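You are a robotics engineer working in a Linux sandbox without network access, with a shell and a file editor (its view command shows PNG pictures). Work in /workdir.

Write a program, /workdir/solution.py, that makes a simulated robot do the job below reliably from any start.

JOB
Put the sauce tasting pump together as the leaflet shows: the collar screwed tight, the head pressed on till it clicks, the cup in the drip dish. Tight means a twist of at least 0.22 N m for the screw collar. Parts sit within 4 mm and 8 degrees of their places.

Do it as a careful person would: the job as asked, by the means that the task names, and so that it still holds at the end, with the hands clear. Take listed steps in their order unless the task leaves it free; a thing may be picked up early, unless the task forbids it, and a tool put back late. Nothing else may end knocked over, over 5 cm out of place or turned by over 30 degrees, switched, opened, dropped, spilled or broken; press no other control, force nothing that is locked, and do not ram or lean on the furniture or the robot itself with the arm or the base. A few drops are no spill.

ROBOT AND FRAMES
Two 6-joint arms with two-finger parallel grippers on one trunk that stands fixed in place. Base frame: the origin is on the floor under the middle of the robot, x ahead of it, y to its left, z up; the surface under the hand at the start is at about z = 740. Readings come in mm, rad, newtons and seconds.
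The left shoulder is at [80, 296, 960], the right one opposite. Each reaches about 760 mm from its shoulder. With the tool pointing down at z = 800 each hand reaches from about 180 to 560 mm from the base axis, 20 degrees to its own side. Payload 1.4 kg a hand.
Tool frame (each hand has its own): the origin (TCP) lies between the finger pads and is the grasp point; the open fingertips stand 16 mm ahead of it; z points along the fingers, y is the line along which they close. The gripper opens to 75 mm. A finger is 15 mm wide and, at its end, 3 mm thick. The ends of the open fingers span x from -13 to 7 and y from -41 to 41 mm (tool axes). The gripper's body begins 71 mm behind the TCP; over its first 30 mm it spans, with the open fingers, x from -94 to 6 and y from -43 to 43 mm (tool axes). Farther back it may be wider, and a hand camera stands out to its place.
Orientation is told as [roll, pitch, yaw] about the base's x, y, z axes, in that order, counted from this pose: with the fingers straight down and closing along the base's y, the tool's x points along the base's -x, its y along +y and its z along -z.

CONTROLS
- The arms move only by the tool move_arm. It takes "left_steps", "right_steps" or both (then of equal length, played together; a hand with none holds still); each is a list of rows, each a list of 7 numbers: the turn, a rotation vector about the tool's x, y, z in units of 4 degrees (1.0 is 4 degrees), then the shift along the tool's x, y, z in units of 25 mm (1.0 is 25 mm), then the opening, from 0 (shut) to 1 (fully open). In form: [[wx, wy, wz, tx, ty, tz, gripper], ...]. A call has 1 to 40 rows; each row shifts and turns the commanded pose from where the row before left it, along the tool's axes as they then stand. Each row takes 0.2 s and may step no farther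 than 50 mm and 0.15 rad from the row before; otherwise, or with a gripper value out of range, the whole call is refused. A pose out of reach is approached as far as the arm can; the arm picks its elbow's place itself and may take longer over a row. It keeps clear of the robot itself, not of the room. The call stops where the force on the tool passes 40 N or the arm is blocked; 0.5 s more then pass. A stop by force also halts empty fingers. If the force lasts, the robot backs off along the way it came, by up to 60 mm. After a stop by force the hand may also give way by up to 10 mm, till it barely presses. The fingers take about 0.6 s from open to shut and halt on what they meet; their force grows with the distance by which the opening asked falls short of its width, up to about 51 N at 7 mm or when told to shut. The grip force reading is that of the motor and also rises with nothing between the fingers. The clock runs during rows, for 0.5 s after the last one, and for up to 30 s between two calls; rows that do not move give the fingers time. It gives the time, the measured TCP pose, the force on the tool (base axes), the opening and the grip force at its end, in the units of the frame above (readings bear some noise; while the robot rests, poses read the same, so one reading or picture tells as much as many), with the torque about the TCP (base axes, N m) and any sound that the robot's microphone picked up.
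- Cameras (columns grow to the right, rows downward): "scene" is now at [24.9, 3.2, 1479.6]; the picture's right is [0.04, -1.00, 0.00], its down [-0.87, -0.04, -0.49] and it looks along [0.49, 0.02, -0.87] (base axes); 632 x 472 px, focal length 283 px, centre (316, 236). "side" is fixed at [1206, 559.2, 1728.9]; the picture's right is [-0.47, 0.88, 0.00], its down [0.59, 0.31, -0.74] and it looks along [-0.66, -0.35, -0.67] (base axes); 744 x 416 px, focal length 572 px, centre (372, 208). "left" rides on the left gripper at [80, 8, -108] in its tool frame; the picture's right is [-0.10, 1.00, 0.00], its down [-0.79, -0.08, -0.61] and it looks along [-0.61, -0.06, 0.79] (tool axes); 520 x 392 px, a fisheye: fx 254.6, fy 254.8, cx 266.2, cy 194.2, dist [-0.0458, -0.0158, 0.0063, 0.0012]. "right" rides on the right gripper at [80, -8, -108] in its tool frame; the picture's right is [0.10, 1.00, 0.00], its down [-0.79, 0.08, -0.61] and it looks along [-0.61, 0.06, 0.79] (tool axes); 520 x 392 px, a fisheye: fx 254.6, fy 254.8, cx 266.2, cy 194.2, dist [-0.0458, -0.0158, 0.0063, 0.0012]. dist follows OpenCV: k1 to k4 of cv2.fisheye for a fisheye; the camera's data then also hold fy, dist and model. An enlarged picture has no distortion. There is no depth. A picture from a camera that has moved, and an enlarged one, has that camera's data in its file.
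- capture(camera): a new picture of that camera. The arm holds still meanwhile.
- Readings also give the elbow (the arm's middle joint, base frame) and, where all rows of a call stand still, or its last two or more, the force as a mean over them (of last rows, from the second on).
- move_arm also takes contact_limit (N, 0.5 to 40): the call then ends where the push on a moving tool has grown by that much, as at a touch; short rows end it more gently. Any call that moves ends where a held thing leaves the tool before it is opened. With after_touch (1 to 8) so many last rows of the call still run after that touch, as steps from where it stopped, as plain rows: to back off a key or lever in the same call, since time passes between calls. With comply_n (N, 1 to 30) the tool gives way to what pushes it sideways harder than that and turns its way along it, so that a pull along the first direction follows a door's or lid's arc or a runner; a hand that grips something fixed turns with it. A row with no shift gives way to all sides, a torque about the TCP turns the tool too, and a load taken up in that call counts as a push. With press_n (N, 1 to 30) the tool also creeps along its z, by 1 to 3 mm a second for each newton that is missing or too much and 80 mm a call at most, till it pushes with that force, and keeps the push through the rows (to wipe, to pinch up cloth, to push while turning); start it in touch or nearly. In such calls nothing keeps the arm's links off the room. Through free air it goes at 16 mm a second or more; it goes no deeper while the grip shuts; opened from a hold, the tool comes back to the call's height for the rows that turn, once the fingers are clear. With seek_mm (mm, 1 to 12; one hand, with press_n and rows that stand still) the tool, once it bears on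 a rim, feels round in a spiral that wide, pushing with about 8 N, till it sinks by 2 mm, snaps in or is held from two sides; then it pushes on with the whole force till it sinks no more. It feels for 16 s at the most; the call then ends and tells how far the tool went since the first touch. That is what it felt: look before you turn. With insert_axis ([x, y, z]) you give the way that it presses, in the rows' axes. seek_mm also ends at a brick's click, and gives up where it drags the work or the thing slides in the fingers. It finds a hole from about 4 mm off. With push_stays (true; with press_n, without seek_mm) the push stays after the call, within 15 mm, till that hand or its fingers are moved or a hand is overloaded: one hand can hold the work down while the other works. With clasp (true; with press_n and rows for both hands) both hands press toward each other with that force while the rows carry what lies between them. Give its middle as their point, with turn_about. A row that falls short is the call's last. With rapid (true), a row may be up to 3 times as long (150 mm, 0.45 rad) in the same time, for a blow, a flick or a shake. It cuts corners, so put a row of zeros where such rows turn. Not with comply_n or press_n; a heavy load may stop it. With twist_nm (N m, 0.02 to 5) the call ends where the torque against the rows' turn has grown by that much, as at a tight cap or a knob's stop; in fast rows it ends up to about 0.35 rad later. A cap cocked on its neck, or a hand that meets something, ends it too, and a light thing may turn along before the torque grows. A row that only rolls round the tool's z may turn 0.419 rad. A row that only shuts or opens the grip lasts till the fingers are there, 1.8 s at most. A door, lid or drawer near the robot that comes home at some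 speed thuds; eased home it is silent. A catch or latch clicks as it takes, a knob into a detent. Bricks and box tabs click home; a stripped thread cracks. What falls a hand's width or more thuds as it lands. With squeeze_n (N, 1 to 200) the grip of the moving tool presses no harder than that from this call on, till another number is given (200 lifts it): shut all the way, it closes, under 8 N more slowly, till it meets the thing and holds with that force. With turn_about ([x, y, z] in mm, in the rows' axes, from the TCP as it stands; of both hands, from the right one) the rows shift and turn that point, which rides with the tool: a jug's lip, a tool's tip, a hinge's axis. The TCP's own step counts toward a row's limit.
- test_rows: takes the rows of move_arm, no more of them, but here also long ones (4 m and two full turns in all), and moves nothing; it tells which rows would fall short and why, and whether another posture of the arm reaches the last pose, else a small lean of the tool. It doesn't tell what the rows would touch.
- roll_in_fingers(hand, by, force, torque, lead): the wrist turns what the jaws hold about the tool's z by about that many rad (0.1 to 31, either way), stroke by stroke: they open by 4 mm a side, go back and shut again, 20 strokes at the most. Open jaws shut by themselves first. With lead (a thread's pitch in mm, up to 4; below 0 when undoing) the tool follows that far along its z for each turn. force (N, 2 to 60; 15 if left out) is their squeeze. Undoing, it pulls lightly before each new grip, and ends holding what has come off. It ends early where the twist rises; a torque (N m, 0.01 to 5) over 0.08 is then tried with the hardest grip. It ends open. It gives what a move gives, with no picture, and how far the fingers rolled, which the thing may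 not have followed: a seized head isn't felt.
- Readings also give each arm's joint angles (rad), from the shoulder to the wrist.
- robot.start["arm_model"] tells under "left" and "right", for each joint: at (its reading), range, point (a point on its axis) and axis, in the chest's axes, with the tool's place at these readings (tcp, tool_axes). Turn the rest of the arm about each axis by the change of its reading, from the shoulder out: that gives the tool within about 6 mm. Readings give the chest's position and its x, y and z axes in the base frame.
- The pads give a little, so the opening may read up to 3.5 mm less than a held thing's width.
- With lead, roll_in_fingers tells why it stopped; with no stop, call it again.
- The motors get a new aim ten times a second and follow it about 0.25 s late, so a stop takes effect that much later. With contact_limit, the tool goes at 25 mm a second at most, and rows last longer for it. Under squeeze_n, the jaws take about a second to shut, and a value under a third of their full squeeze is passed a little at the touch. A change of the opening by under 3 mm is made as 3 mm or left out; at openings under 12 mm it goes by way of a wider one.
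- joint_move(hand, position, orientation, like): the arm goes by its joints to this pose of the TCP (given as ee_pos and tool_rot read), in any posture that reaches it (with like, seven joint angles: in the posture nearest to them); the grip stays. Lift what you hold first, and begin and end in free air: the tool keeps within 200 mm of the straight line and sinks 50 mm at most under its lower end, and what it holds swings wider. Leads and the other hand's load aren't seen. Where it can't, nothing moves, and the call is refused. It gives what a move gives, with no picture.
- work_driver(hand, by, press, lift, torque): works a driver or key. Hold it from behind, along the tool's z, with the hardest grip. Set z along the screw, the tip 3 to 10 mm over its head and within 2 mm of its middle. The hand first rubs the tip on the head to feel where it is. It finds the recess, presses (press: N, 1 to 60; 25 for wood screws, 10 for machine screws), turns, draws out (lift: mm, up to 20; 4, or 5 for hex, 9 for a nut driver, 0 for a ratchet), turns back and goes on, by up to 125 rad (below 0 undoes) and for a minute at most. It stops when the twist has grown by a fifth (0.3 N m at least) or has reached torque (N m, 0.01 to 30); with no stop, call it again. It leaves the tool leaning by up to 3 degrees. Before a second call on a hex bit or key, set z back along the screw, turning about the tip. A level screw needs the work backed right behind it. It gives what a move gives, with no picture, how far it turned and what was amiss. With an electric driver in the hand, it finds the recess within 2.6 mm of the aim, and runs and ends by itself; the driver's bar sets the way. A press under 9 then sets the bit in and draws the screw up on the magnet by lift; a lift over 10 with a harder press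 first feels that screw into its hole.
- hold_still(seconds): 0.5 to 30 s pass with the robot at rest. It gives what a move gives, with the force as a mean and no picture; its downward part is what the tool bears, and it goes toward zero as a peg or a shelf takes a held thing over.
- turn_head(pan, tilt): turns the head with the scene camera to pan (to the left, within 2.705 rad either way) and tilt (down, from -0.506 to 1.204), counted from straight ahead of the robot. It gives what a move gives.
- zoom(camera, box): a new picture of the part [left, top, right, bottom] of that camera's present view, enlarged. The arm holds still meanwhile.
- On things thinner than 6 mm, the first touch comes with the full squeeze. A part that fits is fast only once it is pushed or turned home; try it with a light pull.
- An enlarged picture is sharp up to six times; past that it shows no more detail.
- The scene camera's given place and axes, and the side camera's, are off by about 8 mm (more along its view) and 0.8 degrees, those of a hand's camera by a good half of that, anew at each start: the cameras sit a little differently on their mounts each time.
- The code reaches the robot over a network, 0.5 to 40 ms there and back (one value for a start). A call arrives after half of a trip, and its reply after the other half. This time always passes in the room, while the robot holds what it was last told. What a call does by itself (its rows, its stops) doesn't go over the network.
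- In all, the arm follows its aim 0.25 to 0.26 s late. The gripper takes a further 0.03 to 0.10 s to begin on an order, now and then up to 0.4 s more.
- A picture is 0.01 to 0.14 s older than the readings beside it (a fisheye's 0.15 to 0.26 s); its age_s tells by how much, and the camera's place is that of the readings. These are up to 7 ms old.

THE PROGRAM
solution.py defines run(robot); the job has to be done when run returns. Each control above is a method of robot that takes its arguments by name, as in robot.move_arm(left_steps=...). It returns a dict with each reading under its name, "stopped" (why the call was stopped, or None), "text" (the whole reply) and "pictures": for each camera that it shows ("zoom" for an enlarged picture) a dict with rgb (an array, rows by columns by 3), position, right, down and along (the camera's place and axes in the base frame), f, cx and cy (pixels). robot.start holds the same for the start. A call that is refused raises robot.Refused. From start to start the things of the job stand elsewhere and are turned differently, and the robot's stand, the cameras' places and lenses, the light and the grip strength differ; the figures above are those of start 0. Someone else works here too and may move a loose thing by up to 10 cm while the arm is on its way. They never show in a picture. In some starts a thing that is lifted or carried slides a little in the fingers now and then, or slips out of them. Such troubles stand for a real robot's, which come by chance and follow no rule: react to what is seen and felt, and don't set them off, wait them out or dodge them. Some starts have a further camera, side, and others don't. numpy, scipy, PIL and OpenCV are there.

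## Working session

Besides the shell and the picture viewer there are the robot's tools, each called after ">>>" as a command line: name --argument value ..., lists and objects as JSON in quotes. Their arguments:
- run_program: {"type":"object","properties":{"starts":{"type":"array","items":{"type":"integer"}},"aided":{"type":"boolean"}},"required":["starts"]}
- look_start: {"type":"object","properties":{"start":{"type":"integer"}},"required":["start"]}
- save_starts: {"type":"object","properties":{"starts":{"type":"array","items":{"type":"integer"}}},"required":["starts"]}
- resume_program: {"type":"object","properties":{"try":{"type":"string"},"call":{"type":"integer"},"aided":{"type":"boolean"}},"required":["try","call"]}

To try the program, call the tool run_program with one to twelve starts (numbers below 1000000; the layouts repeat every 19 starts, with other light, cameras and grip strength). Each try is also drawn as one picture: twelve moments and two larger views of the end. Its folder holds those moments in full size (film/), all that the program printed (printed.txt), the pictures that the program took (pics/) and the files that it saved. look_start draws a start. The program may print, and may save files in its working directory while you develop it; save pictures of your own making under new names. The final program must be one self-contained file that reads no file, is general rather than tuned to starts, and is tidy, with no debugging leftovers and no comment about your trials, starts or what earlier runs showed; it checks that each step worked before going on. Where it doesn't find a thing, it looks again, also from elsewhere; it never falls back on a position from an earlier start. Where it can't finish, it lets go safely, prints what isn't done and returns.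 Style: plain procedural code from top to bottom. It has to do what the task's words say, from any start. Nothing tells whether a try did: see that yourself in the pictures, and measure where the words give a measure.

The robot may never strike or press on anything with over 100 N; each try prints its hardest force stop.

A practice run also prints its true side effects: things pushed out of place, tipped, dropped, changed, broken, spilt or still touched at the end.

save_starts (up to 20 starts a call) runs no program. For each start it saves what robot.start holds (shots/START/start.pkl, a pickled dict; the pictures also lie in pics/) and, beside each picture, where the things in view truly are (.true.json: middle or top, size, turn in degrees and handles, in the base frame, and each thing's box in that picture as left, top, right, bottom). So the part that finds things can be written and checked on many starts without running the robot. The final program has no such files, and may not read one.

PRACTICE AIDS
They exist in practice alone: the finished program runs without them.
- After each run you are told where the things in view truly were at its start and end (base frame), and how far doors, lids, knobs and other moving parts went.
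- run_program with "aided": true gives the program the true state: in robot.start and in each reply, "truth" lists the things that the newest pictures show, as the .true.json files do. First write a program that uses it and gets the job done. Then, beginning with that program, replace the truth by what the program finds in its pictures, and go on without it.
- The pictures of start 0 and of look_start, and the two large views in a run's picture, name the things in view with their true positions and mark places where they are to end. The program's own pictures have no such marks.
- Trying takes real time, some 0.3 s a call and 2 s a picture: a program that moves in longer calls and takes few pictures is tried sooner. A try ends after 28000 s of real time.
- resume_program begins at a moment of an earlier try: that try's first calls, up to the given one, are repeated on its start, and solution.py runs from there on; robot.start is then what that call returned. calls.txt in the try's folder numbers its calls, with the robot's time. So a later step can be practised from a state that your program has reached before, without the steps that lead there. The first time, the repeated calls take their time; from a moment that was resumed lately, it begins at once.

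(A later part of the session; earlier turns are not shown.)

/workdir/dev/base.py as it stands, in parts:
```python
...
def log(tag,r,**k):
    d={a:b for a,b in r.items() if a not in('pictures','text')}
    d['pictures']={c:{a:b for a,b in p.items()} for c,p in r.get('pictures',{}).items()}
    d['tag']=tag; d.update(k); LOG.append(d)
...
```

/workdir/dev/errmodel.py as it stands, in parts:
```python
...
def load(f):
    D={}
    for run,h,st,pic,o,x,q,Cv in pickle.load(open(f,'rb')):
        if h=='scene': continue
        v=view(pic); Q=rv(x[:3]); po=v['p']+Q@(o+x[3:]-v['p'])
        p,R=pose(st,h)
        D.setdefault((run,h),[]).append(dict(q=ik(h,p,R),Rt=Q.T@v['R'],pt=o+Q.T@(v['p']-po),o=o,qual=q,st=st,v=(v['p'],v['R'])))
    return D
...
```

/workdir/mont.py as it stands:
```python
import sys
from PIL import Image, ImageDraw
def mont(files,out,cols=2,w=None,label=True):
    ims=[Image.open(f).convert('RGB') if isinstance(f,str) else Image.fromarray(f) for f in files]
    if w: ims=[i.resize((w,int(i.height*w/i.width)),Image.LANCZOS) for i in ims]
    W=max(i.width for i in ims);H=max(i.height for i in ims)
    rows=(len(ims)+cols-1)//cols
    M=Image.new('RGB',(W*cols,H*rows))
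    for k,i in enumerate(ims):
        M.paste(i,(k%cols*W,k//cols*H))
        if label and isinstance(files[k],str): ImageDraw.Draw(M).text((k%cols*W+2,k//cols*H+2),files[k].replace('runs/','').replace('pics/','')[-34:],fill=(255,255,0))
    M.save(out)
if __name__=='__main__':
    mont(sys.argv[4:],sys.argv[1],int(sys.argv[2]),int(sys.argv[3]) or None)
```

```bash
cd /workdir; cat dev/fit.py dev/shapes.py dev/lib.py
```

```text
def rings(rows):
    """Cross-sections (z, half length, half width, corner radius, middle x, middle y); (z, r) is a circle."""
    return np.array([(r[0],r[1],r[1],r[1],0,0) if len(r)==2 else (*r,0,0)[:6] for r in rows],float)
def solid(outer,inner=(),at=(0,0,0),R=np.eye(3),hide=()):
    return dict(outer=rings(outer),inner=rings(inner),at=np.array(at,float),R=R,hide=hide)
def wire(points,radius):
    return dict(line=np.array(points,float),radius=radius)
ANG=np.concatenate([np.linspace(0,np.pi/2,25)+k*np.pi/2 for k in range(4)])
QUAD=np.repeat([[1,1],[-1,1],[-1,-1],[1,-1]],25,axis=0)
RAD=np.stack([np.cos(ANG),np.sin(ANG),0*ANG],1)
def unit(v): return v/(np.linalg.norm(v,axis=-1,keepdims=True)+1e-12)
def ring_points(z,a,b,r,x,y):
    return np.column_stack([QUAD*[a-r,b-r]+[x,y],np.full(len(ANG),z)])+r*RAD
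def within(prof,P):
    a,b,r,x,y=(np.interp(P[:,2],prof[:,0],prof[:,k]) for k in range(1,6))
    dx=np.maximum(np.abs(P[:,0]-x)-a+r,0); dy=np.maximum(np.abs(P[:,1]-y)-b+r,0)
    return (P[:,2]>=prof[0,0])&(P[:,2]<=prof[-1,0])&(dx*dx+dy*dy<=r*r)
def inside(shape,P):
    hit=np.zeros(P.shape[:-1],bool)
    for s in shape:
        if 'outer' in s:
            Q=(P-s['at'])@s['R']; o=s['outer']; wide=(o[:,1:3]+np.abs(o[:,4:])).max()
            m=(Q[...,2]>=o[0,0])&(Q[...,2]<=o[-1,0])&(np.abs(Q[...,0])<=wide)&(np.abs(Q[...,1])<=wide)
            m[m]=within(o,Q[m])
            if len(s['inner']): m[m]=~within(s['inner'],Q[m])
            hit|=m
    return hit
def resample(A,step,least=1):
    arc=np.r_[0,np.cumsum(np.linalg.norm(np.diff(A[:,:3],axis=0),axis=1))]
    n=max(least,int(arc[-1]/step)); u=(np.arange(n)+0.5)*arc[-1]/n
    return np.stack([np.interp(u,arc,col) for col in A.T],1)
RAY=np.concatenate([np.arange(0.8,6,0.8),np.arange(6,40,1.5),np.arange(40,130,3.)])
def contour(shape,eye,step):
    """Points and tangents of the edges and outlines that an eye at this place (object frame) sees."""
    out=[]
    for s in shape:
        if 'line' in s:
            A=resample(np.hstack([s['line'],np.gradient(s['line'],axis=0)]),step); T=unit(A[:,3:]); N=unit(np.cross(T,eye-A[:,:3]))
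            out+=[np.stack([A[:,:3]+k*s['radius']*N,T,k*N],1) for k in(1,-1)]
            continue
        e=(eye-s['at'])@s['R']; got=[]
        for prof,sign in((s['outer'],1),(s['inner'],-1)):
            pts=[ring_points(*r) for r in prof]
            for k,A in enumerate(pts):
                if sign*(k+1) in s['hide']: continue
                A=resample(np.column_stack([np.vstack([A,A[:1]]),np.r_[ANG,2*np.pi]]),step,8); c,n=np.cos(A[:,3]),np.sin(A[:,3])
                got.append(np.stack([A[:,:3],np.stack([-n,c,0*c],1),sign*np.stack([c,n,0*c],1)],1))
            for A,B in zip(pts,pts[1:]):
                if B[0,2]-A[0,2]<0.3: continue
                nrm=np.cross(RAD[:,[1,0,2]]*[-1,1,0],B-A); d=(nrm*(e-A)).sum(1)
                for i in np.flatnonzero((d[:-1]*d[1:]<0)&(np.arange(99)%25!=24)):
                    w=d[i]/(d[i]-d[i+1]); a=A[i]+w*(A[i+1]-A[i]); b=B[i]+w*(B[i+1]-B[i]); P=resample(np.array([a,b]),step)
                    got.append(np.stack([P,0*P+unit(b-a),0*P+sign*unit(nrm[i])],1))
        got=np.vstack(got)@s['R'].T; got[:,0]+=s['at']; out.append(got)
    P,T,N=np.vstack(out).transpose(1,0,2)
    seen=~inside(shape,(P+0.15*N)[:,None]+unit(eye-P)[:,None]*RAY[:,None]).any(1)
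    return P[seen],T[seen]
def view(pic,p=None,R=None):
    img=np.sqrt(pic['rgb'].astype(np.float32)+4)
    (gx,gy),(sx,sy)=([cv2.Sobel(cv2.GaussianBlur(img,(0,0),s),-1,k,1-k,scale=1/8) for k in(1,0)] for s in(0.8,2.8))
    sharp=1.5*np.clip(1-np.sqrt((sx*sx+sy*sy).sum(2)/((gx*gx+gy*gy).sum(2)+1e-6)),0,1)[...,None]
    if p is None: p,R=np.array(pic['position'],float),Rot.from_matrix(np.stack([pic['right'],pic['down'],pic['along']],1)).as_matrix()
    return dict(p=p,R=R,f=pic['f'],c=np.array([pic['cx'],pic['cy']])-0.5,rgb=pic['rgb'],blockers=[],gx=gx*sharp,gy=gy*sharp)
def project(v,X):
    Y=(X-v['p'])@v['R']; return v['c']+v['f']*Y[...,:2]/np.maximum(Y[...,2:],1)
def sample(img,uv):
    uv=uv.astype(np.float32); return cv2.remap(img,uv[...,0],uv[...,1],cv2.INTER_LINEAR)
def across(v,uv,n):
    """Strength of the edge that runs across the direction n at these pixels."""
    gx,gy=sample(v['gx'],uv),sample(v['gy'],uv); nx,ny=n[:,0,None,None].astype(np.float32),n[:,1,None,None].astype(np.float32)
    a=np.sqrt(((gx*nx+gy*ny)**2).mean(-1)); b=np.sqrt(((gx*ny-gy*nx)**2).mean(-1))
    return np.maximum(a-b,0)
def outline(v,shape,p,R,px=5):
    eye=(v['p']-p)@R
    P,T=contour(shape,eye,px*np.linalg.norm(eye)/v['f']); X=P@R.T+p
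    uv=project(v,X); t=unit(project(v,X+0.1*T@R.T)-uv)
    ok=((uv>3)&(uv<np.array(v['rgb'].shape[1::-1])-4)).all(1)
    for other,q,Q in v['blockers']:
        ok[ok]=~inside(other,((X[ok]-q)@Q)[:,None]+(unit(v['p']-X[ok])@Q)[:,None]*RAY[:,None]).any(1)
    return P[ok],uv[ok],t[ok][:,::-1]*[-1,1]
def best_shift(v,uv,n,reach):
    k=max(1,len(uv)//250); uv,n=uv[::k],n[::k]
    g=np.arange(-reach,reach+1,1.5); D=np.stack(np.meshgrid(g,g),-1).reshape(-1,2)
    sc=np.concatenate([np.tanh(across(v,uv[:,None]+d,n)/0.17).mean(0) for d in np.array_split(D,len(D)//8000+1)])
    i=np.argmax(sc); return D[i],sc[i]
def fit(v,shape,place,x0,sigma,widths=(5,3,2,1.3,1,1),x=None):
    """Moves the shape, at place(x) = (position, rotation), till its edges lie on those of the picture."""
    x0=np.array(x0,float); x=x0.copy() if x is None else np.array(x,float); sigma=np.array(sigma,float)
    for w in widths:
        P,uv,n=outline(v,shape,*place(x))
        if len(P)<12: return x,0.,None
        s=np.arange(-np.ceil(2.5*w)-1,np.ceil(2.5*w)+1.1,0.5)
        G=across(v,uv[:,None]+n[:,None]*s[:,None],n)
        peak=(G[:,1:-1]>=G[:,:-2])&(G[:,1:-1]>G[:,2:])
        i=np.argmax(peak*np.tanh(G[:,1:-1]/0.4)*np.exp(-s[1:-1]**2/(2*w*w)),1)+1; k=np.arange(len(P))
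        a,b,c=G[k,i-1],G[k,i],G[k,i+1]
        off=s[i]+0.25*np.clip((a-c)/np.minimum(a-2*b+c,-1e-6),-1,1)
        strength=np.tanh(b/0.17)**2*peak[k,i-1]; goal=(uv*n).sum(1)+off
        def miss(x):
            p,R=place(x); return (project(v,P@R.T+p)*n).sum(1)-goal
        e=miss(x); J=np.stack([(miss(x+1e-3*d)-e)/1e-3 for d in np.diag(sigma)],1); z=np.zeros(len(x))
        for _ in range(4):
            W=strength/(1+((e+J@z)/(0.6*w))**2)**2*0.5
            H=J.T@(J*W[:,None])+np.eye(len(x)); z=-np.linalg.solve(H,J.T@(W*e)+(x-x0)/sigma)
        x=x+z*sigma
    return x,float((strength*np.exp(-(e+J@z)**2/2)).mean()),np.linalg.inv(H)*np.outer(sigma,sigma)
def draw(v,items,scale=1,col=(0,255,0),gamma=1):
    im=cv2.resize((255*(v['rgb']/255.)**gamma).astype(np.uint8),None,fx=scale,fy=scale,interpolation=cv2.INTER_CUBIC)
    for shape,p,R in items:
        for u in outline(v,shape,p,R)[1]: cv2.circle(im,tuple(int(round(((a+.5)*scale-.5)*16)) for a in u),14,col,-1,cv2.LINE_AA,4)
    return im
STAND=[solid([(0,77.5,75,.2),(9.2,77.5,75,.2)],at=(-33,0,0)),
     solid([(9.2,32.5,32.5,.2),(40,32.5,32.5,.2)],[(9.2,30,30,.2),(40,30,30,.2)]),
     solid([(9.2,29.7,33.7,.2),(14.2,29.7,33.7,.2)],[(9.2,28,32,.2),(14.2,28,32,.2)],at=(-73,0,0)),
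     solid([(0,10.1,29.6,.2)],at=(-32.8,0,25.2),R=ry(-np.pi/2))]
def swing(v,uv,d):
    a,b=(unit(v['R']@np.r_[(u-v['c'])/v['f'],1]) for u in(uv,uv+d)); return rv(np.cross(a,b))
def lock_on(v,shape,p,R,reach,scales=(-.04,0,.04),rolls=(-3,0,3),sigma=(.06,15),top=3):
    """Six-axis fit from a rough pose; returns position, rotation and quality."""
    def place(x): return v['p']+rv(x[:3])@(p+x[3:]-v['p']),rv(x[:3])@R
    tries=[]; d=p-v['p']
    for a in rolls:
        for sc in scales:
            x=np.r_[unit(d)*np.radians(a),d*sc]
            P,uv,n=outline(v,shape,*place(x)); s,q=best_shift(v,uv,n,reach)
            x[:3]=lg(swing(v,uv.mean(0),s)@rv(x[:3])); tries.append((q,x))
    tries.sort(key=lambda t:-t[0])
    x,q,C=max((fit(v,shape,place,np.zeros(6),np.repeat(sigma,3),widths=(5,4,3,3,2,2,1.3,1,1),x=x) for _,x in tries[:top]),key=lambda t:t[1])
    return *place(x),q
JAR=[solid([(0,28,28,7.5),(81.6,28,28,7.5),(85.5,20.9),(105,20.9)],[(85.5,18.3),(105,18.3)])]
DISH=[solid([(0,28.7,24.8,5),(16,29.9,25.9,5)],[(2.5,26.5,22.6,2),(16,27.7,23.8,2)])]
CUP=[solid([(0,15),(36,22)],[(1,14.2),(36,21.2)],hide=(-2,))]
COLLAR=[solid([(0,25.6),(15.9,25.6),(15.91,16),(29,16)],[(26,6.2),(29,6.2)],hide=(-1,))]
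PISTON=[solid([(0,10),(14.5,10),(14.51,5.5),(65,5.5),(67,4.5)],hide=(4,))]
HEAD=[solid([(0,10.2),(24.5,10.2),(24.51,18),(27,19.2),(29.5,19.2),(32,17.3)],hide=(2,4,5)),wire([(12,0,18.4),(40,0,17.5),(67,0,16.6)],4),wire([(71.7,0,12),(71.7,0,2)],4)]
BARREL=[solid([(0,4),(45,4),(51,13.5),(97,13.5),(97.01,20.5),(100,20.5),(100.01,13.5),(112,13.5)],[(54,11),(112,11.5)])]
for f in('base','kin','fit','shapes'): exec(open(f'/workdir/dev/{f}.py').read())
import sys,glob; sys.path.insert(0,'/workdir')
from mont import mont
def refine_shape(shapefn,g,obs,widths=(2,2,1.5,1.2,1,1),gs=1.0,free=None):
    """obs: list of [view, place, x, x0, sigma]"""
    g=np.array(g,float); free=list(range(len(g))) if free is None else free
    for w in widths:
        Hg=np.eye(len(free))/gs**2; bg=np.zeros(len(free)); back=[]; qs=[]
        sh=shapefn(g); shs=[shapefn(g+1e-4*np.eye(len(g))[k]) for k in free]
        for o in obs:
            v,place,x,x0,sigma=o; sigma=np.array(sigma,float); p,R=place(x)
            P,uv,n=outline(v,sh,p,R)
            Us=[outline(v,s,p,R)[1] for s in shs]
            D=[]
            for U in Us:
                if len(U)!=len(uv):
                    j=np.argmin(((uv[:,None]-U[None])**2).sum(-1),1); U=U[j]
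                d=((U-uv)*n).sum(1)/1e-4; d[np.abs(d)>60]=0; D.append(d)
            D=np.array(D).T
            s=np.arange(-np.ceil(2.5*w)-1,np.ceil(2.5*w)+1.1,0.5)
            G=across(v,uv[:,None]+n[:,None]*s[:,None],n)
            peak=(G[:,1:-1]>=G[:,:-2])&(G[:,1:-1]>G[:,2:])
            i=np.argmax(peak*np.tanh(G[:,1:-1]/0.4)*np.exp(-s[1:-1]**2/(2*w*w)),1)+1; k=np.arange(len(P))
            a,b,c=G[k,i-1],G[k,i],G[k,i+1]
            off=s[i]+0.25*np.clip((a-c)/np.minimum(a-2*b+c,-1e-6),-1,1)
            st=np.tanh(b/0.17)**2*peak[k,i-1]; e=-off
            def m(x):
                p,R=place(x); return ((project(v,P@R.T+p)-uv)*n).sum(1)
            J=np.stack([m(x+1e-3*d)/1e-3 for d in np.diag(sigma)],1)
            W=st/(1+(e/(w))**2)**2*.5; qs.append((st*np.exp(-e**2/2)).mean())
            A=J.T@(J*W[:,None])+np.eye(len(x)); B=J.T@(D*W[:,None]); ba=J.T@(W*e)+(x-x0)/sigma
            Ai=np.linalg.inv(A); Hg+=D.T@(D*W[:,None])-B.T@Ai@B; bg+=D.T@(W*e)-B.T@Ai@ba; back.append((Ai,B,ba,sigma))
        dg=-np.linalg.solve(Hg,bg); g[free]+=dg
        for o,(Ai,B,ba,sigma) in zip(obs,back): o[2]=o[2]-Ai@(ba+B@dg)*sigma
    print(round(np.mean(qs),3),g)
    return g
```

```bash
cd /workdir; cat dev/errmodel.py dev/err2.py dev/shp1.py; cat dev/e4.py; ls start0/pics shots/0 shots/0/pics; python3 -c "
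import pickle
s=pickle.load(open('shots/0/start.pkl','rb'))
print(s.keys()); print(s['text'][:3000])"; nproc; free -g
```

```text
exec(open('/workdir/dev/lib.py').read())
from scipy.optimize import least_squares
def chain(h,q):
    s=SIDE[h]; out=[]
    R=rz(-s*q[0]); p=np.array([60,300*s,960.]); out.append((p,np.array([0,0,-s])));p=p+R@[20,0,0]; out.append((p,R[:,1]))
    R=R@ry(q[1]); p=p+R@[0,0,264.]; out.append((p,R[:,1]))
    R=R@ry(q[2]-np.pi/2); p=p+R@[245,0,60.]; out.append((p,R[:,1]))
    R=R@ry(q[3]); p=p+R@[74,0,0.]; out.append((p,s*R[:,2]))
    R=R@rz(s*(q[4]-np.pi/2)); out.append((p,-s*R[:,0]))
    return out
def torques(h,q):
    c=chain(h,q); p,R=fk(h,q)
    ms=[(1,(c[1][0]+c[2][0])/2,1.2),(2,(c[2][0]+c[3][0])/2,1.0),(3,c[4][0],.4),(4,c[4][0]+R[:,2]*30,.35),(5,p+R@[-35,0,-85],.6)]
    return np.array([sum(np.cross(m-c[j][0],[0,0,-9.81e-3*k])@c[j][1] for i,m,k in ms if i>=j) for j in range(6)])
def load(f):
    D={}
    for run,h,st,pic,o,x,q,Cv in pickle.load(open(f,'rb')):
        if h=='scene': continue
        v=view(pic); Q=rv(x[:3]); po=v['p']+Q@(o+x[3:]-v['p'])
        p,R=pose(st,h)
        D.setdefault((run,h),[]).append(dict(q=ik(h,p,R),Rt=Q.T@v['R'],pt=o+Q.T@(v['p']-po),o=o,qual=q,st=st,v=(v['p'],v['R'])))
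    return D
if __name__=='__main__':
  D=load('cal2.pkl')
  for (run,h),L in D.items():
    cp,cR=cam_mount(h)
    for l,l0 in zip(L,[L[0]]+L): l['tau']=torques(h,l['q']); l['dir']=np.sign(l['q']-l0['q'])
    print(run,h,'tau range',np.min([l['tau'] for l in L],0),np.max([l['tau'] for l in L],0))
    for use in ('o','oc','ocs','ocsd'):
        sg=np.r_[[.05]*6,[.008]*3,[4]*3,[.01 if 'c' in use else 1e-9]*6,[.01 if 's' in use else 1e-9]*6,[.01 if 'd' in use else 1e-9]*6]
        def res(z):
            x=z*sg; out=[]
            for l in L:
                p,R=fk(h,l['q']+x[:6]+x[12:18]*l['tau']+x[18:24]*np.tanh(l['tau']/.03)+x[24:30]*l['dir']); pc=p+R@(cp+x[9:12]); Rc=R@rv(x[6:9])@cR
                out.append(np.r_[np.degrees(lg(Rc@l['Rt'].T))/.2,(Rc.T@(l['o']-pc)-l['Rt'].T@(l['o']-l['pt']))/.5])
            return np.r_[np.ravel(out),z]
        r=least_squares(res,np.zeros(30),loss='soft_l1',f_scale=2); e=r.fun[:-30].reshape(-1,6)*([.2]*3+[.5]*3); x=r.x*sg
        print(' ',use,'rms',e.std(0),'off',np.degrees(x[:6]),'cam',np.degrees(x[6:9]),x[9:12])
        if len(use)>1: print('      c',np.degrees(x[12:18]),'s',np.degrees(x[18:24]),'d',np.degrees(x[24:]))
__name__='x'
exec(open('dev/errmodel.py').read())
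D=pickle.load(open('cal4.pkl','rb'))
for (run,h),L in D.items():
    cp,cR=cam_mount(h)
    for l in L: l['tau']=torques(h,l['q'])
    names=sorted({l['tag'] for l in L})
    for use in ('o','oc','ocg'):
        sg=np.r_[[.05]*6,[.006]*3,[3]*3,[.01 if 'c' in use else 1e-9]*6,[.01 if 'g' in use else 1e-9]*3,[3 if 'g' in use else 1e-9]*3,[.4,.4,.3]*3]
        def res(z):
            x=z*sg; out=[]
            for l in L:
                p,R=fk(h,l['q']+x[:6]+x[12:18]*l['tau']); p=rv(x[18:21])@(p-[60,300*SIDE[h],900])+[60,300*SIDE[h],900]+x[21:24];R=rv(x[18:21])@R
                pc=p+R@(cp+x[9:12]); Rc=R@rv(x[6:9])@cR; k=names.index(l['tag'])
                w=np.degrees(lg(Rc@l['Q']@l['R'].T))
                if l['tag']!='pump stand': w=np.degrees(np.cross([0,0,1],Rc@l['Q'][:,2]))/4
                out.append(np.r_[w/.3,((l['o']+x[24+3*k:27+3*k]-pc)@Rc-l['p'])/[.6,.6,1.2]])
            return np.r_[np.ravel(out),z]
        r=least_squares(res,np.zeros(33),loss='cauchy',f_scale=2.5); e=r.fun[:-33].reshape(-1,6)*([.3]*3+[.6,.6,1.2]); x=r.x*sg
        print(run,h,use,'mad',1.48*np.median(np.abs(e),0),'off',np.degrees(x[:6]),'cam',np.degrees(x[6:9]),x[9:12],'\n     c',np.degrees(x[12:18]),'g',np.degrees(x[18:21]),x[21:24])
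        if use=='oc' and h=='left':
            for l,ee in zip(L,e): print('       ',l['tag'][-6:],round(l['ql'],2),ee)
exec(open('/workdir/dev/lib.py').read())
from scipy.optimize import least_squares
def true_cam(h,q,x):
    cp,cR=cam_mount(h); p,R=fk(h,q+x[:6]); return p+R@(cp+x[9:12]),R@rv(x[6:9])@cR
def calib(h,L,o):
    sg=np.r_[[.05]*6,[.006]*3,[3]*3]; x=np.zeros(12)
    for it in range(2):
        obs=[]
        for l in L:
            q=ik(h,*pose(l['state'],h)); v=view(l['pictures']['zoom'],*true_cam(h,q,x))
            p,R,ql=lock_on(v,STAND,o,np.eye(3),50) if it==0 else lock_on(v,STAND,o,np.eye(3),8,(0,),(0,),(.01,4))
            obs.append((q,(p-v['p'])@v['R'],v['R'].T@R,ql))
        def res(z):
            out=[]
            for q,p,R,ql in obs:
                pc,Rc=true_cam(h,q,z*sg); out+=[np.degrees(lg(Rc@R))/.3,((o-pc)@Rc-p)/1]
            return np.r_[np.ravel(out),z]
        r=least_squares(res,x/sg,loss='soft_l1'); x=r.x*sg
    print(h,np.array([o[3] for o in obs]),np.degrees(x[:9]),x[9:],r.fun[:-12].reshape(-1,6).std(0))
    return x
if __name__=='__main__':
    L=pickle.load(open('runs/006_start4/log.pkl','rb')); X={}
    for h in SIDE: X[h]=calib(h,[l for l in L if l['tag']=='pump stand' and l['hand']==h],np.array([490.5,-100,740]))
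    V={}
    for l in L:
        if l['tag'] in('grip','pump stand'): continue
        h=l['hand']; q=ik(h,*pose(l['state'],h))
        V.setdefault(l['tag'],[]).append((view(l['pictures']['zoom'],*true_cam(h,q,X[h])),l.get('truth'),fk(h,q+X[h][:6])))
    pickle.dump(V,open('parts4.pkl','wb'))
def run(robot):
    S.robot=robot; S.r=robot.start
    for h in SIDE: goq(h,PARK)
    T={t['name']:t for t in call('capture',camera='scene')['truth']+robot.start['truth']}
    rng=np.random.default_rng(2)
    lf=T['pump leaflet']['centre']
    for h,names in (('right',['pump stand','screw collar','tasting cup']),('left',['pump stand','pump head','pump piston'])):
      look(h,pose(S.r,h)[0],55,'fingers')
      for name in names:
        cp,cR=cam_mount(h); X=np.array(T[name]['centre']); rad=max(T[name]['size'])*.62+14
        if name=='pump stand': rad=115
        for el in ((85,75,65,60,80,70,65,75) if name=='pump stand' else (80,50,35,60,70,40,45,55)):
          for k in range(4000):
            R=tool(rng.uniform(-100,100),rng.uniform(-20,70),rng.uniform(-110,110))
            d=rng.uniform(170,230+k/30)+(60 if rad>100 else 0); v=np.array([0,-0.42 if rad>50 else -.2,1]); v/=np.linalg.norm(v)
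            w=R@cR@v
            if abs(np.degrees(np.arcsin(-w[2]))-el)>5+k/200: continue
            p=X-w*d-R@cp; q=ik(h,p,R)
            pts=p+np.array([[0,0,16],[-94,43,-71],[-94,-43,-71],[100,0,-110],[-44,0,-200],[-94,0,-240]])@R.T
            if slack(q)>0.1 and pts[:,2].min()>(865 if h=='right' else 840) and (pts[:,0].max()<lf[0]-110 or pts[:,1].max()<lf[1]-260) and pts[:,0].min()>220 and np.abs(pts[:,1]).max()<600: break
          else: print('none',name,el); continue
          q0=joints(S.r,h); goq(h,(q0+q)/2+[0,-.3,.25,-.1,0,0]); goq(h,q); call('hold_still',seconds=0.5)
          look(h,X,rad,name,truth=T[name])
      look(h,pose(S.r,h)[0],55,'fingers')
      goq(h,PARK)
    dump()
shots/0:
pics
start.pkl

shots/0/pics:
000_left.json
000_left.png
000_left.true.json
000_right.json
000_right.png
000_right.true.json
000_scene.json
000_scene.png
000_scene.true.json
000_side.json
000_side.png
000_side.true.json

start0/pics:
000_left.json
000_left.png
000_right.json
000_right.png
000_scene.json
000_scene.png
000_side.json
000_side.png
dict_keys(['stopped', 'text', 't', 'left_ee_pos', 'left_tool_rot', 'left_contact_force', 'left_wrist_torque', 'left_opening', 'left_grip_force', 'left_joint angles', 'left_elbow', 'right_ee_pos', 'right_tool_rot', 'right_contact_force', 'right_wrist_torque', 'right_opening', 'right_grip_force', 'right_joint angles', 'right_elbow', 'chest position', 'chest axes', 'head pan, tilt', 'pictures', 'arm_model'])
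t: 0.0
left_ee_pos: [311.5, 244.7, 986.5]
left_tool_rot: [0.0, -0.005, 0.001]
left_contact_force: [0.5, 0.4, 0.4]
left_wrist_torque: [-0.02, 0.03, -0.02]
left_opening: 74.9
left_grip_force: 0.0
left_joint angles: [0.187, 0.103, 0.0, 1.689, 1.344, 1.573, 0.188]
left_elbow: [106.2, 291.0, 1222.9]
right_ee_pos: [260.5, -78.8, 993.5]
right_tool_rot: [0.004, 0.003, 0.002]
right_contact_force: [-0.3, -0.7, -0.2]
right_wrist_torque: [-0.01, 0.01, 0.02]
right_opening: 74.9
right_grip_force: 0.1
right_joint angles: [0.733, 0.222, 0.0, 1.527, 1.395, 1.567, 0.733]
right_elbow: [118.0, -248.1, 1218.1]
chest position: [0.0, -0.0, 960.0]
chest axes: [[1.0, 0.0, 0.0], [0.0, 1.0, 0.0], [0.0, 0.0, 1.0]]
head pan, tilt: [0.045, 1.059]
2
               total        used        free      shared  buff/cache   available
Mem:               3           0           3           0           0           3
Swap:              0           0           0
```

View /workdir/start0/pics/000_scene.png

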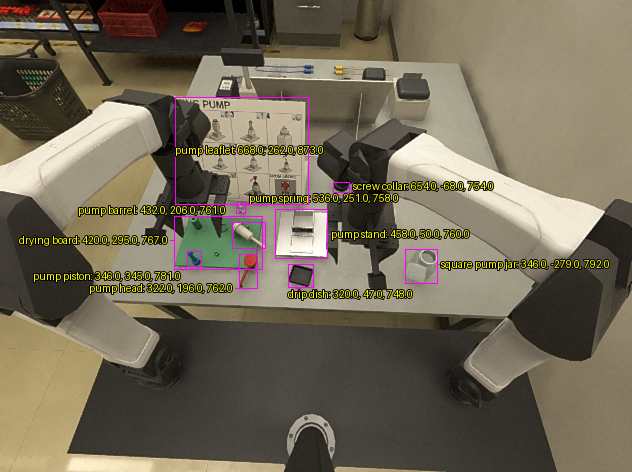

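View /workdir/start0/pics/000_side.png

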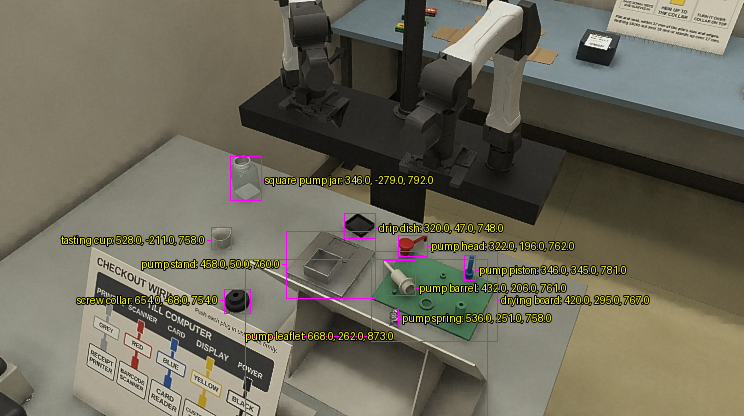

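```bash
cd /workdir; cat mont.py; cat dev/shp2.py; python3 - <<'E'
import pickle,json
V=pickle.load(open('parts4.pkl','rb'))
for k,L in V.items(): print(k,len(L),L[0][1])
T=json.load(open('truth19.json')); print(type(T)); 
E
```

```text
import sys
from PIL import Image, ImageDraw
def mont(files,out,cols=2,w=None,label=True):
    ims=[Image.open(f).convert('RGB') if isinstance(f,str) else Image.fromarray(f) for f in files]
    if w: ims=[i.resize((w,int(i.height*w/i.width)),Image.LANCZOS) for i in ims]
    W=max(i.width for i in ims);H=max(i.height for i in ims)
    rows=(len(ims)+cols-1)//cols
    M=Image.new('RGB',(W*cols,H*rows))
    for k,i in enumerate(ims):
        M.paste(i,(k%cols*W,k//cols*H))
        if label and isinstance(files[k],str): ImageDraw.Draw(M).text((k%cols*W+2,k//cols*H+2),files[k].replace('runs/','').replace('pics/','')[-34:],fill=(255,255,0))
    M.save(out)
if __name__=='__main__':
    mont(sys.argv[4:],sys.argv[1],int(sys.argv[2]),int(sys.argv[3]) or None)
exec(open('/workdir/dev/lib.py').read())
V=pickle.load(open('parts4.pkl','rb'))
def jar(g):
    a,r,h1,h2,ro,ri=g
    return [solid([(0,a,a,r),(h1,a,a,r),(h2,ro),(105,ro)],[(h2,ri),(105,ri)])]
def dish(g):
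    a,b,r,w,da,fl=g
    return [solid([(0,a-da,b-da,r),(16,a,b,r)],[(fl,a-w-da,b-w-da,2),(16,a-w,b-w,2)])]
def cup(g):
    r0,a,b,h,w=g
    return [solid([(0,r0),(h,a,b,min(a,b))],[(2,r0-w),(h,a-w,b-w,min(a,b)-w)])]
def collar(g):
    r,h,r2,ri,H=g
    return [solid([(0,r),(h,r),(h+.01,r2),(H,r2)],[(H-3,ri),(H,ri)])]
def barrel(g):
    rt,z1,z2,rb,z3,rf,z4,r2,ri,H=g
    return [solid([(0,rt),(z1,rt),(z2,rb),(z3,rb),(z3+.01,rf),(z4,rf),(z4+.01,r2),(H,r2)],[(z2+3,ri),(H,ri)])]
def piston(g):
    r,h,rs,H,ch=g
    return [solid([(0,r),(h,r),(h+.01,rs),(H-2,rs),(H,rs-ch)],hide=(4,))]
def head(g):
    rb,z1,rd,z2,z3,rs,zs,xs,ze,zt=g
    return [solid([(0,rb),(z1,rb),(z1+.01,rd-1.5),(z2,rd),(z3,rd),(32,rd-2)],hide=(3,4,5)),wire([(rd,0,zs),(xs/2,0,(zs+ze)/2),(xs-5,0,ze)],rs),wire([(xs,0,ze-5),(xs,0,zt)],rs)]
def spring(g):
    r,w,turns,z0,z1=g; t=np.linspace(0,1,300)
    return [wire(np.stack([r*np.cos(2*np.pi*turns*t),r*np.sin(2*np.pi*turns*t),z0+(z1-z0)*t],1),w)]
def board(g):
    return [solid([(0,85,115,3),(8,85,115,3)])]
def up(t,dz=0): return np.array([*t['centre'][:2],t['foot_top_z'][0]+dz])
def job(name,fn,g,p,Rs,free=None,zs=1,its=2):
    obs=[];ims=[]
    for v,t,_ in V[name]:
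        best=max((lock_on(v,fn(g),pp,R,70,rolls=(0,),sigma=(.02,4),top=2) for pp,R in ([(p,R) for R in Rs] if p is not None else Rs)),key=lambda b:b[2]); p1,R1,q=best
        print(name,p1,np.degrees(lg(R1)),round(q,2))
        obs.append([v,lambda x,p1=p1,R1=R1:(p1+x[3:],rv(x[:3])@R1),np.zeros(6),np.zeros(6),[.01]*3+[1]*3])
    for i in range(its): g=refine_shape(fn,g,obs,widths=(6,5,4,3,2,2,1.5,1.2,1) if i==0 else (2,1.5,1,1),free=free)
    for o in obs: print('   ',o[1](o[2])[0],np.degrees(lg(o[1](o[2])[1])))
    return [draw(o[0],[(fn(g),*o[1](o[2]))],1,gamma=.7,col=(255,0,255)) for o in obs]
T={k:V[k][0][1] for k in V}
if __name__=='__main__':
    ims=[]
    ims+=job('square pump jar',jar,[28,8,80,84,21,18],np.array([402,-236,740.]),[rz(np.radians(-130))])
    ims+=job('drip dish',dish,[30,26,5,3,1,3],up(T['drip dish']),[rz(np.radians(-105))])
    ims+=job('tasting cup',cup,[16,22,21.5,35.5,1],up(T['tasting cup']),[rz(np.radians(7))])
    ims+=job('screw collar',collar,[25.5,16,16,6.3,29],up(T['screw collar']),[np.eye(3)],free=[0,1,2,3])
    mont(ims,'m.png',4,440)
square pump jar 3 {'name': 'square pump jar', 'centre': [392.0, -282.0, 792.0], 'size': [56.0, 56.0, 105.0], 'yaw': -96.0, 'tilt': 0, 'foot_top_z': [740.0, 845.0]}
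drip dish 3 {'name': 'drip dish', 'centre': [533.0, -527.0, 748.0], 'size': [60.0, 52.0, 16.0], 'yaw': -105.0, 'tilt': 0, 'foot_top_z': [740.0, 756.0]}
tasting cup 3 {'name': 'tasting cup', 'centre': [392.0, -476.0, 758.0], 'size': [45.0, 43.0, 36.0], 'yaw': 7.0, 'tilt': 0, 'foot_top_z': [740.0, 776.0]}
screw collar 3 {'name': 'screw collar', 'centre': [304.0, -111.0, 754.0], 'size': [52.0, 52.0, 29.0], 'yaw': -90.0, 'tilt': 0, 'foot_top_z': [740.0, 769.0]}
fingers 2 [{'name': 'square pump jar', 'centre': [402.0, -236.0, 792.0], 'size': [56.0, 56.0, 105.0], 'yaw': -130.0, 'tilt': 0, 'foot_top_z': [740.0, 845.0]}, {'name': 'pump barrel', 'centre': [456.0, 363.0, 753.0], 'size': [41.0, 41.0, 112.0], 'yaw': -52.0, 'tilt': 82, 'foot_top_z': [719.0, 787.0]}, {'name': 'valve ball', 'centre': [312.0, 212.0, 754.0], 'size': [12.0, 12.0, 12.0], 'yaw': -180.0, 'tilt': 0, 'foot_top_z': [748.0, 760.0]}, {'name': 'pump spring', 'centre': [299.0, -50.0, 758.0], 'size': [18.0, 18.0, 36.0], 'yaw': -125.0, 'tilt': 0, 'foot_top_z': [740.0, 776.0]}, {'name': 'pump piston', 'centre': [351.0, 282.0, 773.0], 'size': [20.0, 20.0, 67.0], 'yaw': -75.0, 'tilt': 0, 'foot_top_z': [740.0, 807.0]}, {'name': 'drip dish', 'centre': [533.0, -527.0, 748.0], 'size': [60.0, 52.0, 16.0], 'yaw': -105.0, 'tilt': 0, 'foot_top_z': [740.0, 756.0]}, {'name': 'tasting cup', 'centre': [392.0, -476.0, 758.0], 'size': [45.0, 43.0, 36.0], 'yaw': 7.0, 'tilt': 0, 'foot_top_z': [740.0, 776.0]}, {'name': 'screw collar', 'centre': [304.0, -111.0, 754.0], 'size': [52.0, 52.0, 29.0], 'yaw': -90.0, 'tilt': 0, 'foot_top_z': [740.0, 769.0]}, {'name': 'pump head', 'centre': [343.0, 96.0, 764.0], 'size': [38.0, 95.0, 32.0], 'yaw': 63.0, 'tilt': 0, 'foot_top_z': [748.0, 780.0]}, {'name': 'pump stand', 'centre': [458.0, -100.0, 760.0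], 'size': [150.0, 155.0, 40.0], 'yaw': -90.0, 'tilt': 0, 'foot_top_z': [740.0, 780.0]}, {'name': 'drying board', 'centre': [385.0, 123.0, 767.0], 'size': [230.0, 170.0, 54.0], 'yaw': -91.0, 'tilt': 0, 'foot_top_z': [740.0, 794.0]}]
pump barrel 3 {'name': 'pump barrel', 'centre': [456.0, 363.0, 753.0], 'size': [41.0, 41.0, 112.0], 'yaw': -52.0, 'tilt': 82, 'foot_top_z': [719.0, 787.0]}
pump head 3 {'name': 'pump head', 'centre': [343.0, 96.0, 764.0], 'size': [38.0, 95.0, 32.0], 'yaw': 63.0, 'tilt': 0, 'foot_top_z': [748.0, 780.0]}
pump piston 3 {'name': 'pump piston', 'centre': [351.0, 282.0, 773.0], 'size': [20.0, 20.0, 67.0], 'yaw': -75.0, 'tilt': 0, 'foot_top_z': [740.0, 807.0]}
pump spring 3 {'name': 'pump spring', 'centre': [299.0, -50.0, 758.0], 'size': [18.0, 18.0, 36.0], 'yaw': -125.0, 'tilt': 0, 'foot_top_z': [740.0, 776.0]}
valve ball 3 {'name': 'valve ball', 'centre': [312.0, 212.0, 754.0], 'size': [12.0, 12.0, 12.0], 'yaw': -180.0, 'tilt': 0, 'foot_top_z': [748.0, 760.0]}
drying board 3 {'name': 'drying board', 'centre': [385.0, 123.0, 767.0], 'size': [230.0, 170.0, 54.0], 'yaw': -91.0, 'tilt': 0, 'foot_top_z': [740.0, 794.0]}
<class 'dict'>
```

```bash
cd /workdir; python3 - <<'E'
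import pickle
from mont import mont
V=pickle.load(open('parts4.pkl','rb'))
ims=[V[k][i][0]['rgb'] for k in('pump barrel','pump spring','valve ball','pump head') for i in range(3)]
mont(ims,'m.png',4,400)
E
ls pics | head -30
```

```text
(no output)
```

View /workdir/m.png

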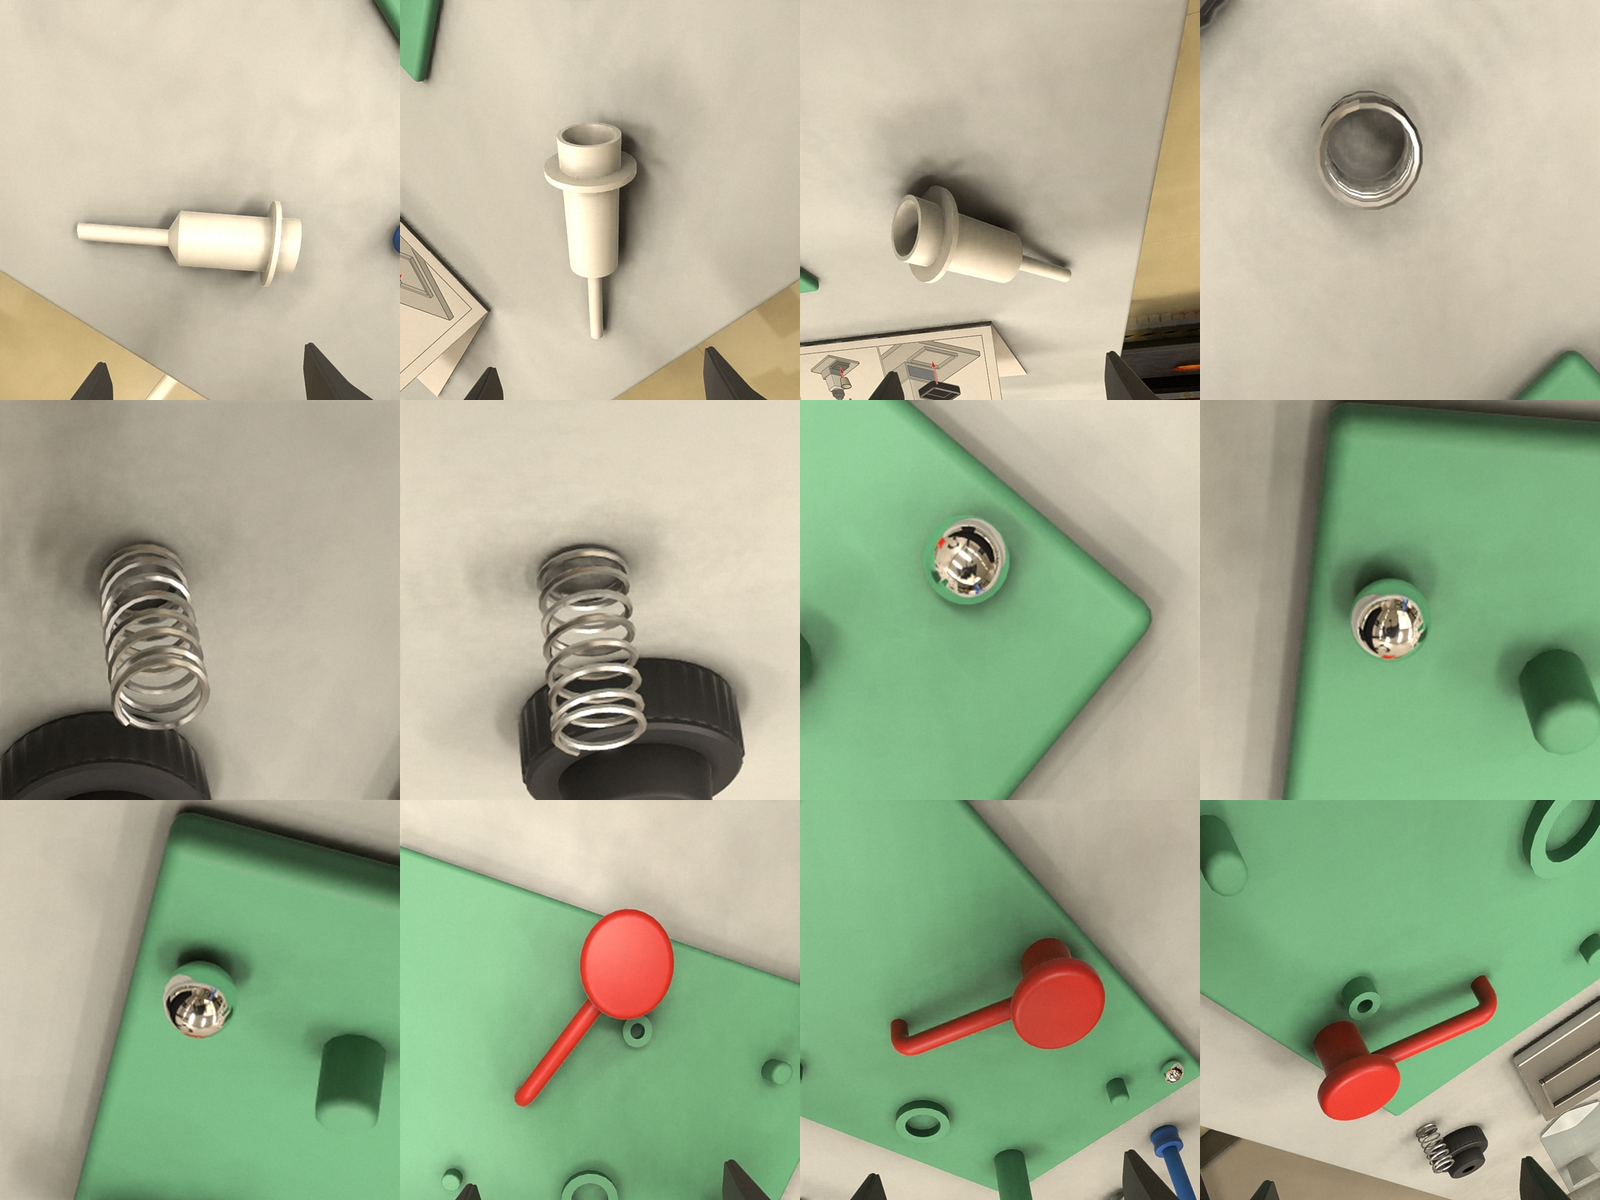

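```bash
cd /workdir; python3 - <<'E'
exec(open('/workdir/dev/lib.py').read())
ims=[]
for run in('007_start11','007_start4'):
    L=pickle.load(open(f'runs/{run}/log.pkl','rb'))
    for l in L:
        if l['tag']=='fingers': ims.append((255*(l['pictures']['zoom']['rgb']/255)**.6).astype('uint8')); print(run,l['hand'],l['state'][l['hand']+'_opening'],l['pictures']['zoom']['f'])
L=pickle.load(open('runs/006_start4/log.pkl','rb'))
print([ (l['tag'],l['hand']) for l in L])
g=[l for l in L if l['tag']=='grip']
for l in g: print(l['pictures'].keys(), l['state'].keys() if 'state' in l else None)
mont([ims[0],ims[2],ims[4]]+[(255*(l['pictures']['zoom']['rgb']/255)**.6).astype('uint8') for l in g[:3]],'m.png',3,500)
E
```

```text
007_start11 right 75.0 546.9
007_start11 right 75.0 546.9
007_start11 left 75.0 546.9
007_start11 left 75.0 546.9
007_start4 right 75.1 546.9
007_start4 right 75.1 546.9
007_start4 left 75.1 546.9
007_start4 left 75.1 546.9
[('grip', 'scene'), ('grip', 'scene'), ('grip', 'scene'), ('grip', 'scene'), ('pump stand', 'right'), ('pump stand', 'right'), ('pump stand', 'right'), ('pump stand', 'right'), ('pump stand', 'right'), ('square pump jar', 'right'), ('square pump jar', 'right'), ('square pump jar', 'right'), ('drip dish', 'right'), ('drip dish', 'right'), ('drip dish', 'right'), ('tasting cup', 'right'), ('tasting cup', 'right'), ('tasting cup', 'right'), ('screw collar', 'right'), ('screw collar', 'right'), ('screw collar', 'right'), ('fingers', 'right'), ('pump stand', 'left'), ('pump stand', 'left'), ('pump stand', 'left'), ('pump stand', 'left'), ('pump stand', 'left'), ('pump barrel', 'left'), ('pump barrel', 'left'), ('pump barrel', 'left'), ('pump head', 'left'), ('pump head', 'left'), ('pump head', 'left'), ('pump piston', 'left'), ('pump piston',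 'left'), ('pump piston', 'left'), ('pump spring', 'left'), ('pump spring', 'left'), ('pump spring', 'left'), ('valve ball', 'left'), ('valve ball', 'left'), ('valve ball', 'left'), ('drying board', 'left'), ('drying board', 'left'), ('drying board', 'left'), ('fingers', 'left')]
dict_keys(['zoom']) dict_keys(['stopped', 't', 'left_ee_pos', 'left_tool_rot', 'left_contact_force', 'left_mean force', 'left_wrist_torque', 'left_opening', 'left_grip_force', 'left_joint angles', 'left_elbow', 'right_ee_pos', 'right_tool_rot', 'right_contact_force', 'right_mean force', 'right_wrist_torque', 'right_opening', 'right_grip_force', 'right_joint angles', 'right_elbow', 'chest position', 'chest axes', 'head pan, tilt', 'truth'])
dict_keys(['zoom']) dict_keys(['stopped', 't', 'left_ee_pos', 'left_tool_rot', 'left_contact_force', 'left_mean force', 'left_wrist_torque', 'left_opening', 'left_grip_force', 'left_joint angles', 'left_elbow', 'right_ee_pos', 'right_tool_rot', 'right_contact_force', 'right_mean force', 'right_wrist_torque', 'right_opening', 'right_grip_force', 'right_joint angles', 'right_elbow', 'chest position', 'chest axes', 'head pan, tilt', 'truth'])
dict_keys(['zoom']) dict_keys(['stopped', 't', 'left_ee_pos', 'left_tool_rot', 'left_contact_force', 'left_mean force', 'left_wrist_torque', 'left_opening', 'left_grip_force', 'left_joint angles', 'left_elbow', 'right_ee_pos', 'right_tool_rot', 'right_contact_force', 'right_mean force', 'right_wrist_torque', 'right_opening', 'right_grip_force', 'right_joint angles', 'right_elbow', 'chest position', 'chest axes', 'head pan, tilt', 'truth'])
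dict_keys(['zoom']) dict_keys(['stopped', 't', 'left_ee_pos', 'left_tool_rot', 'left_contact_force', 'left_mean force', 'left_wrist_torque', 'left_opening', 'left_grip_force', 'left_joint angles', 'left_elbow', 'right_ee_pos', 'right_tool_rot', 'right_contact_force', 'right_mean force', 'right_wrist_torque', 'right_opening', 'right_grip_force', 'right_joint angles', 'right_elbow', 'chest position', 'chest axes', 'head pan, tilt', 'truth'])
```

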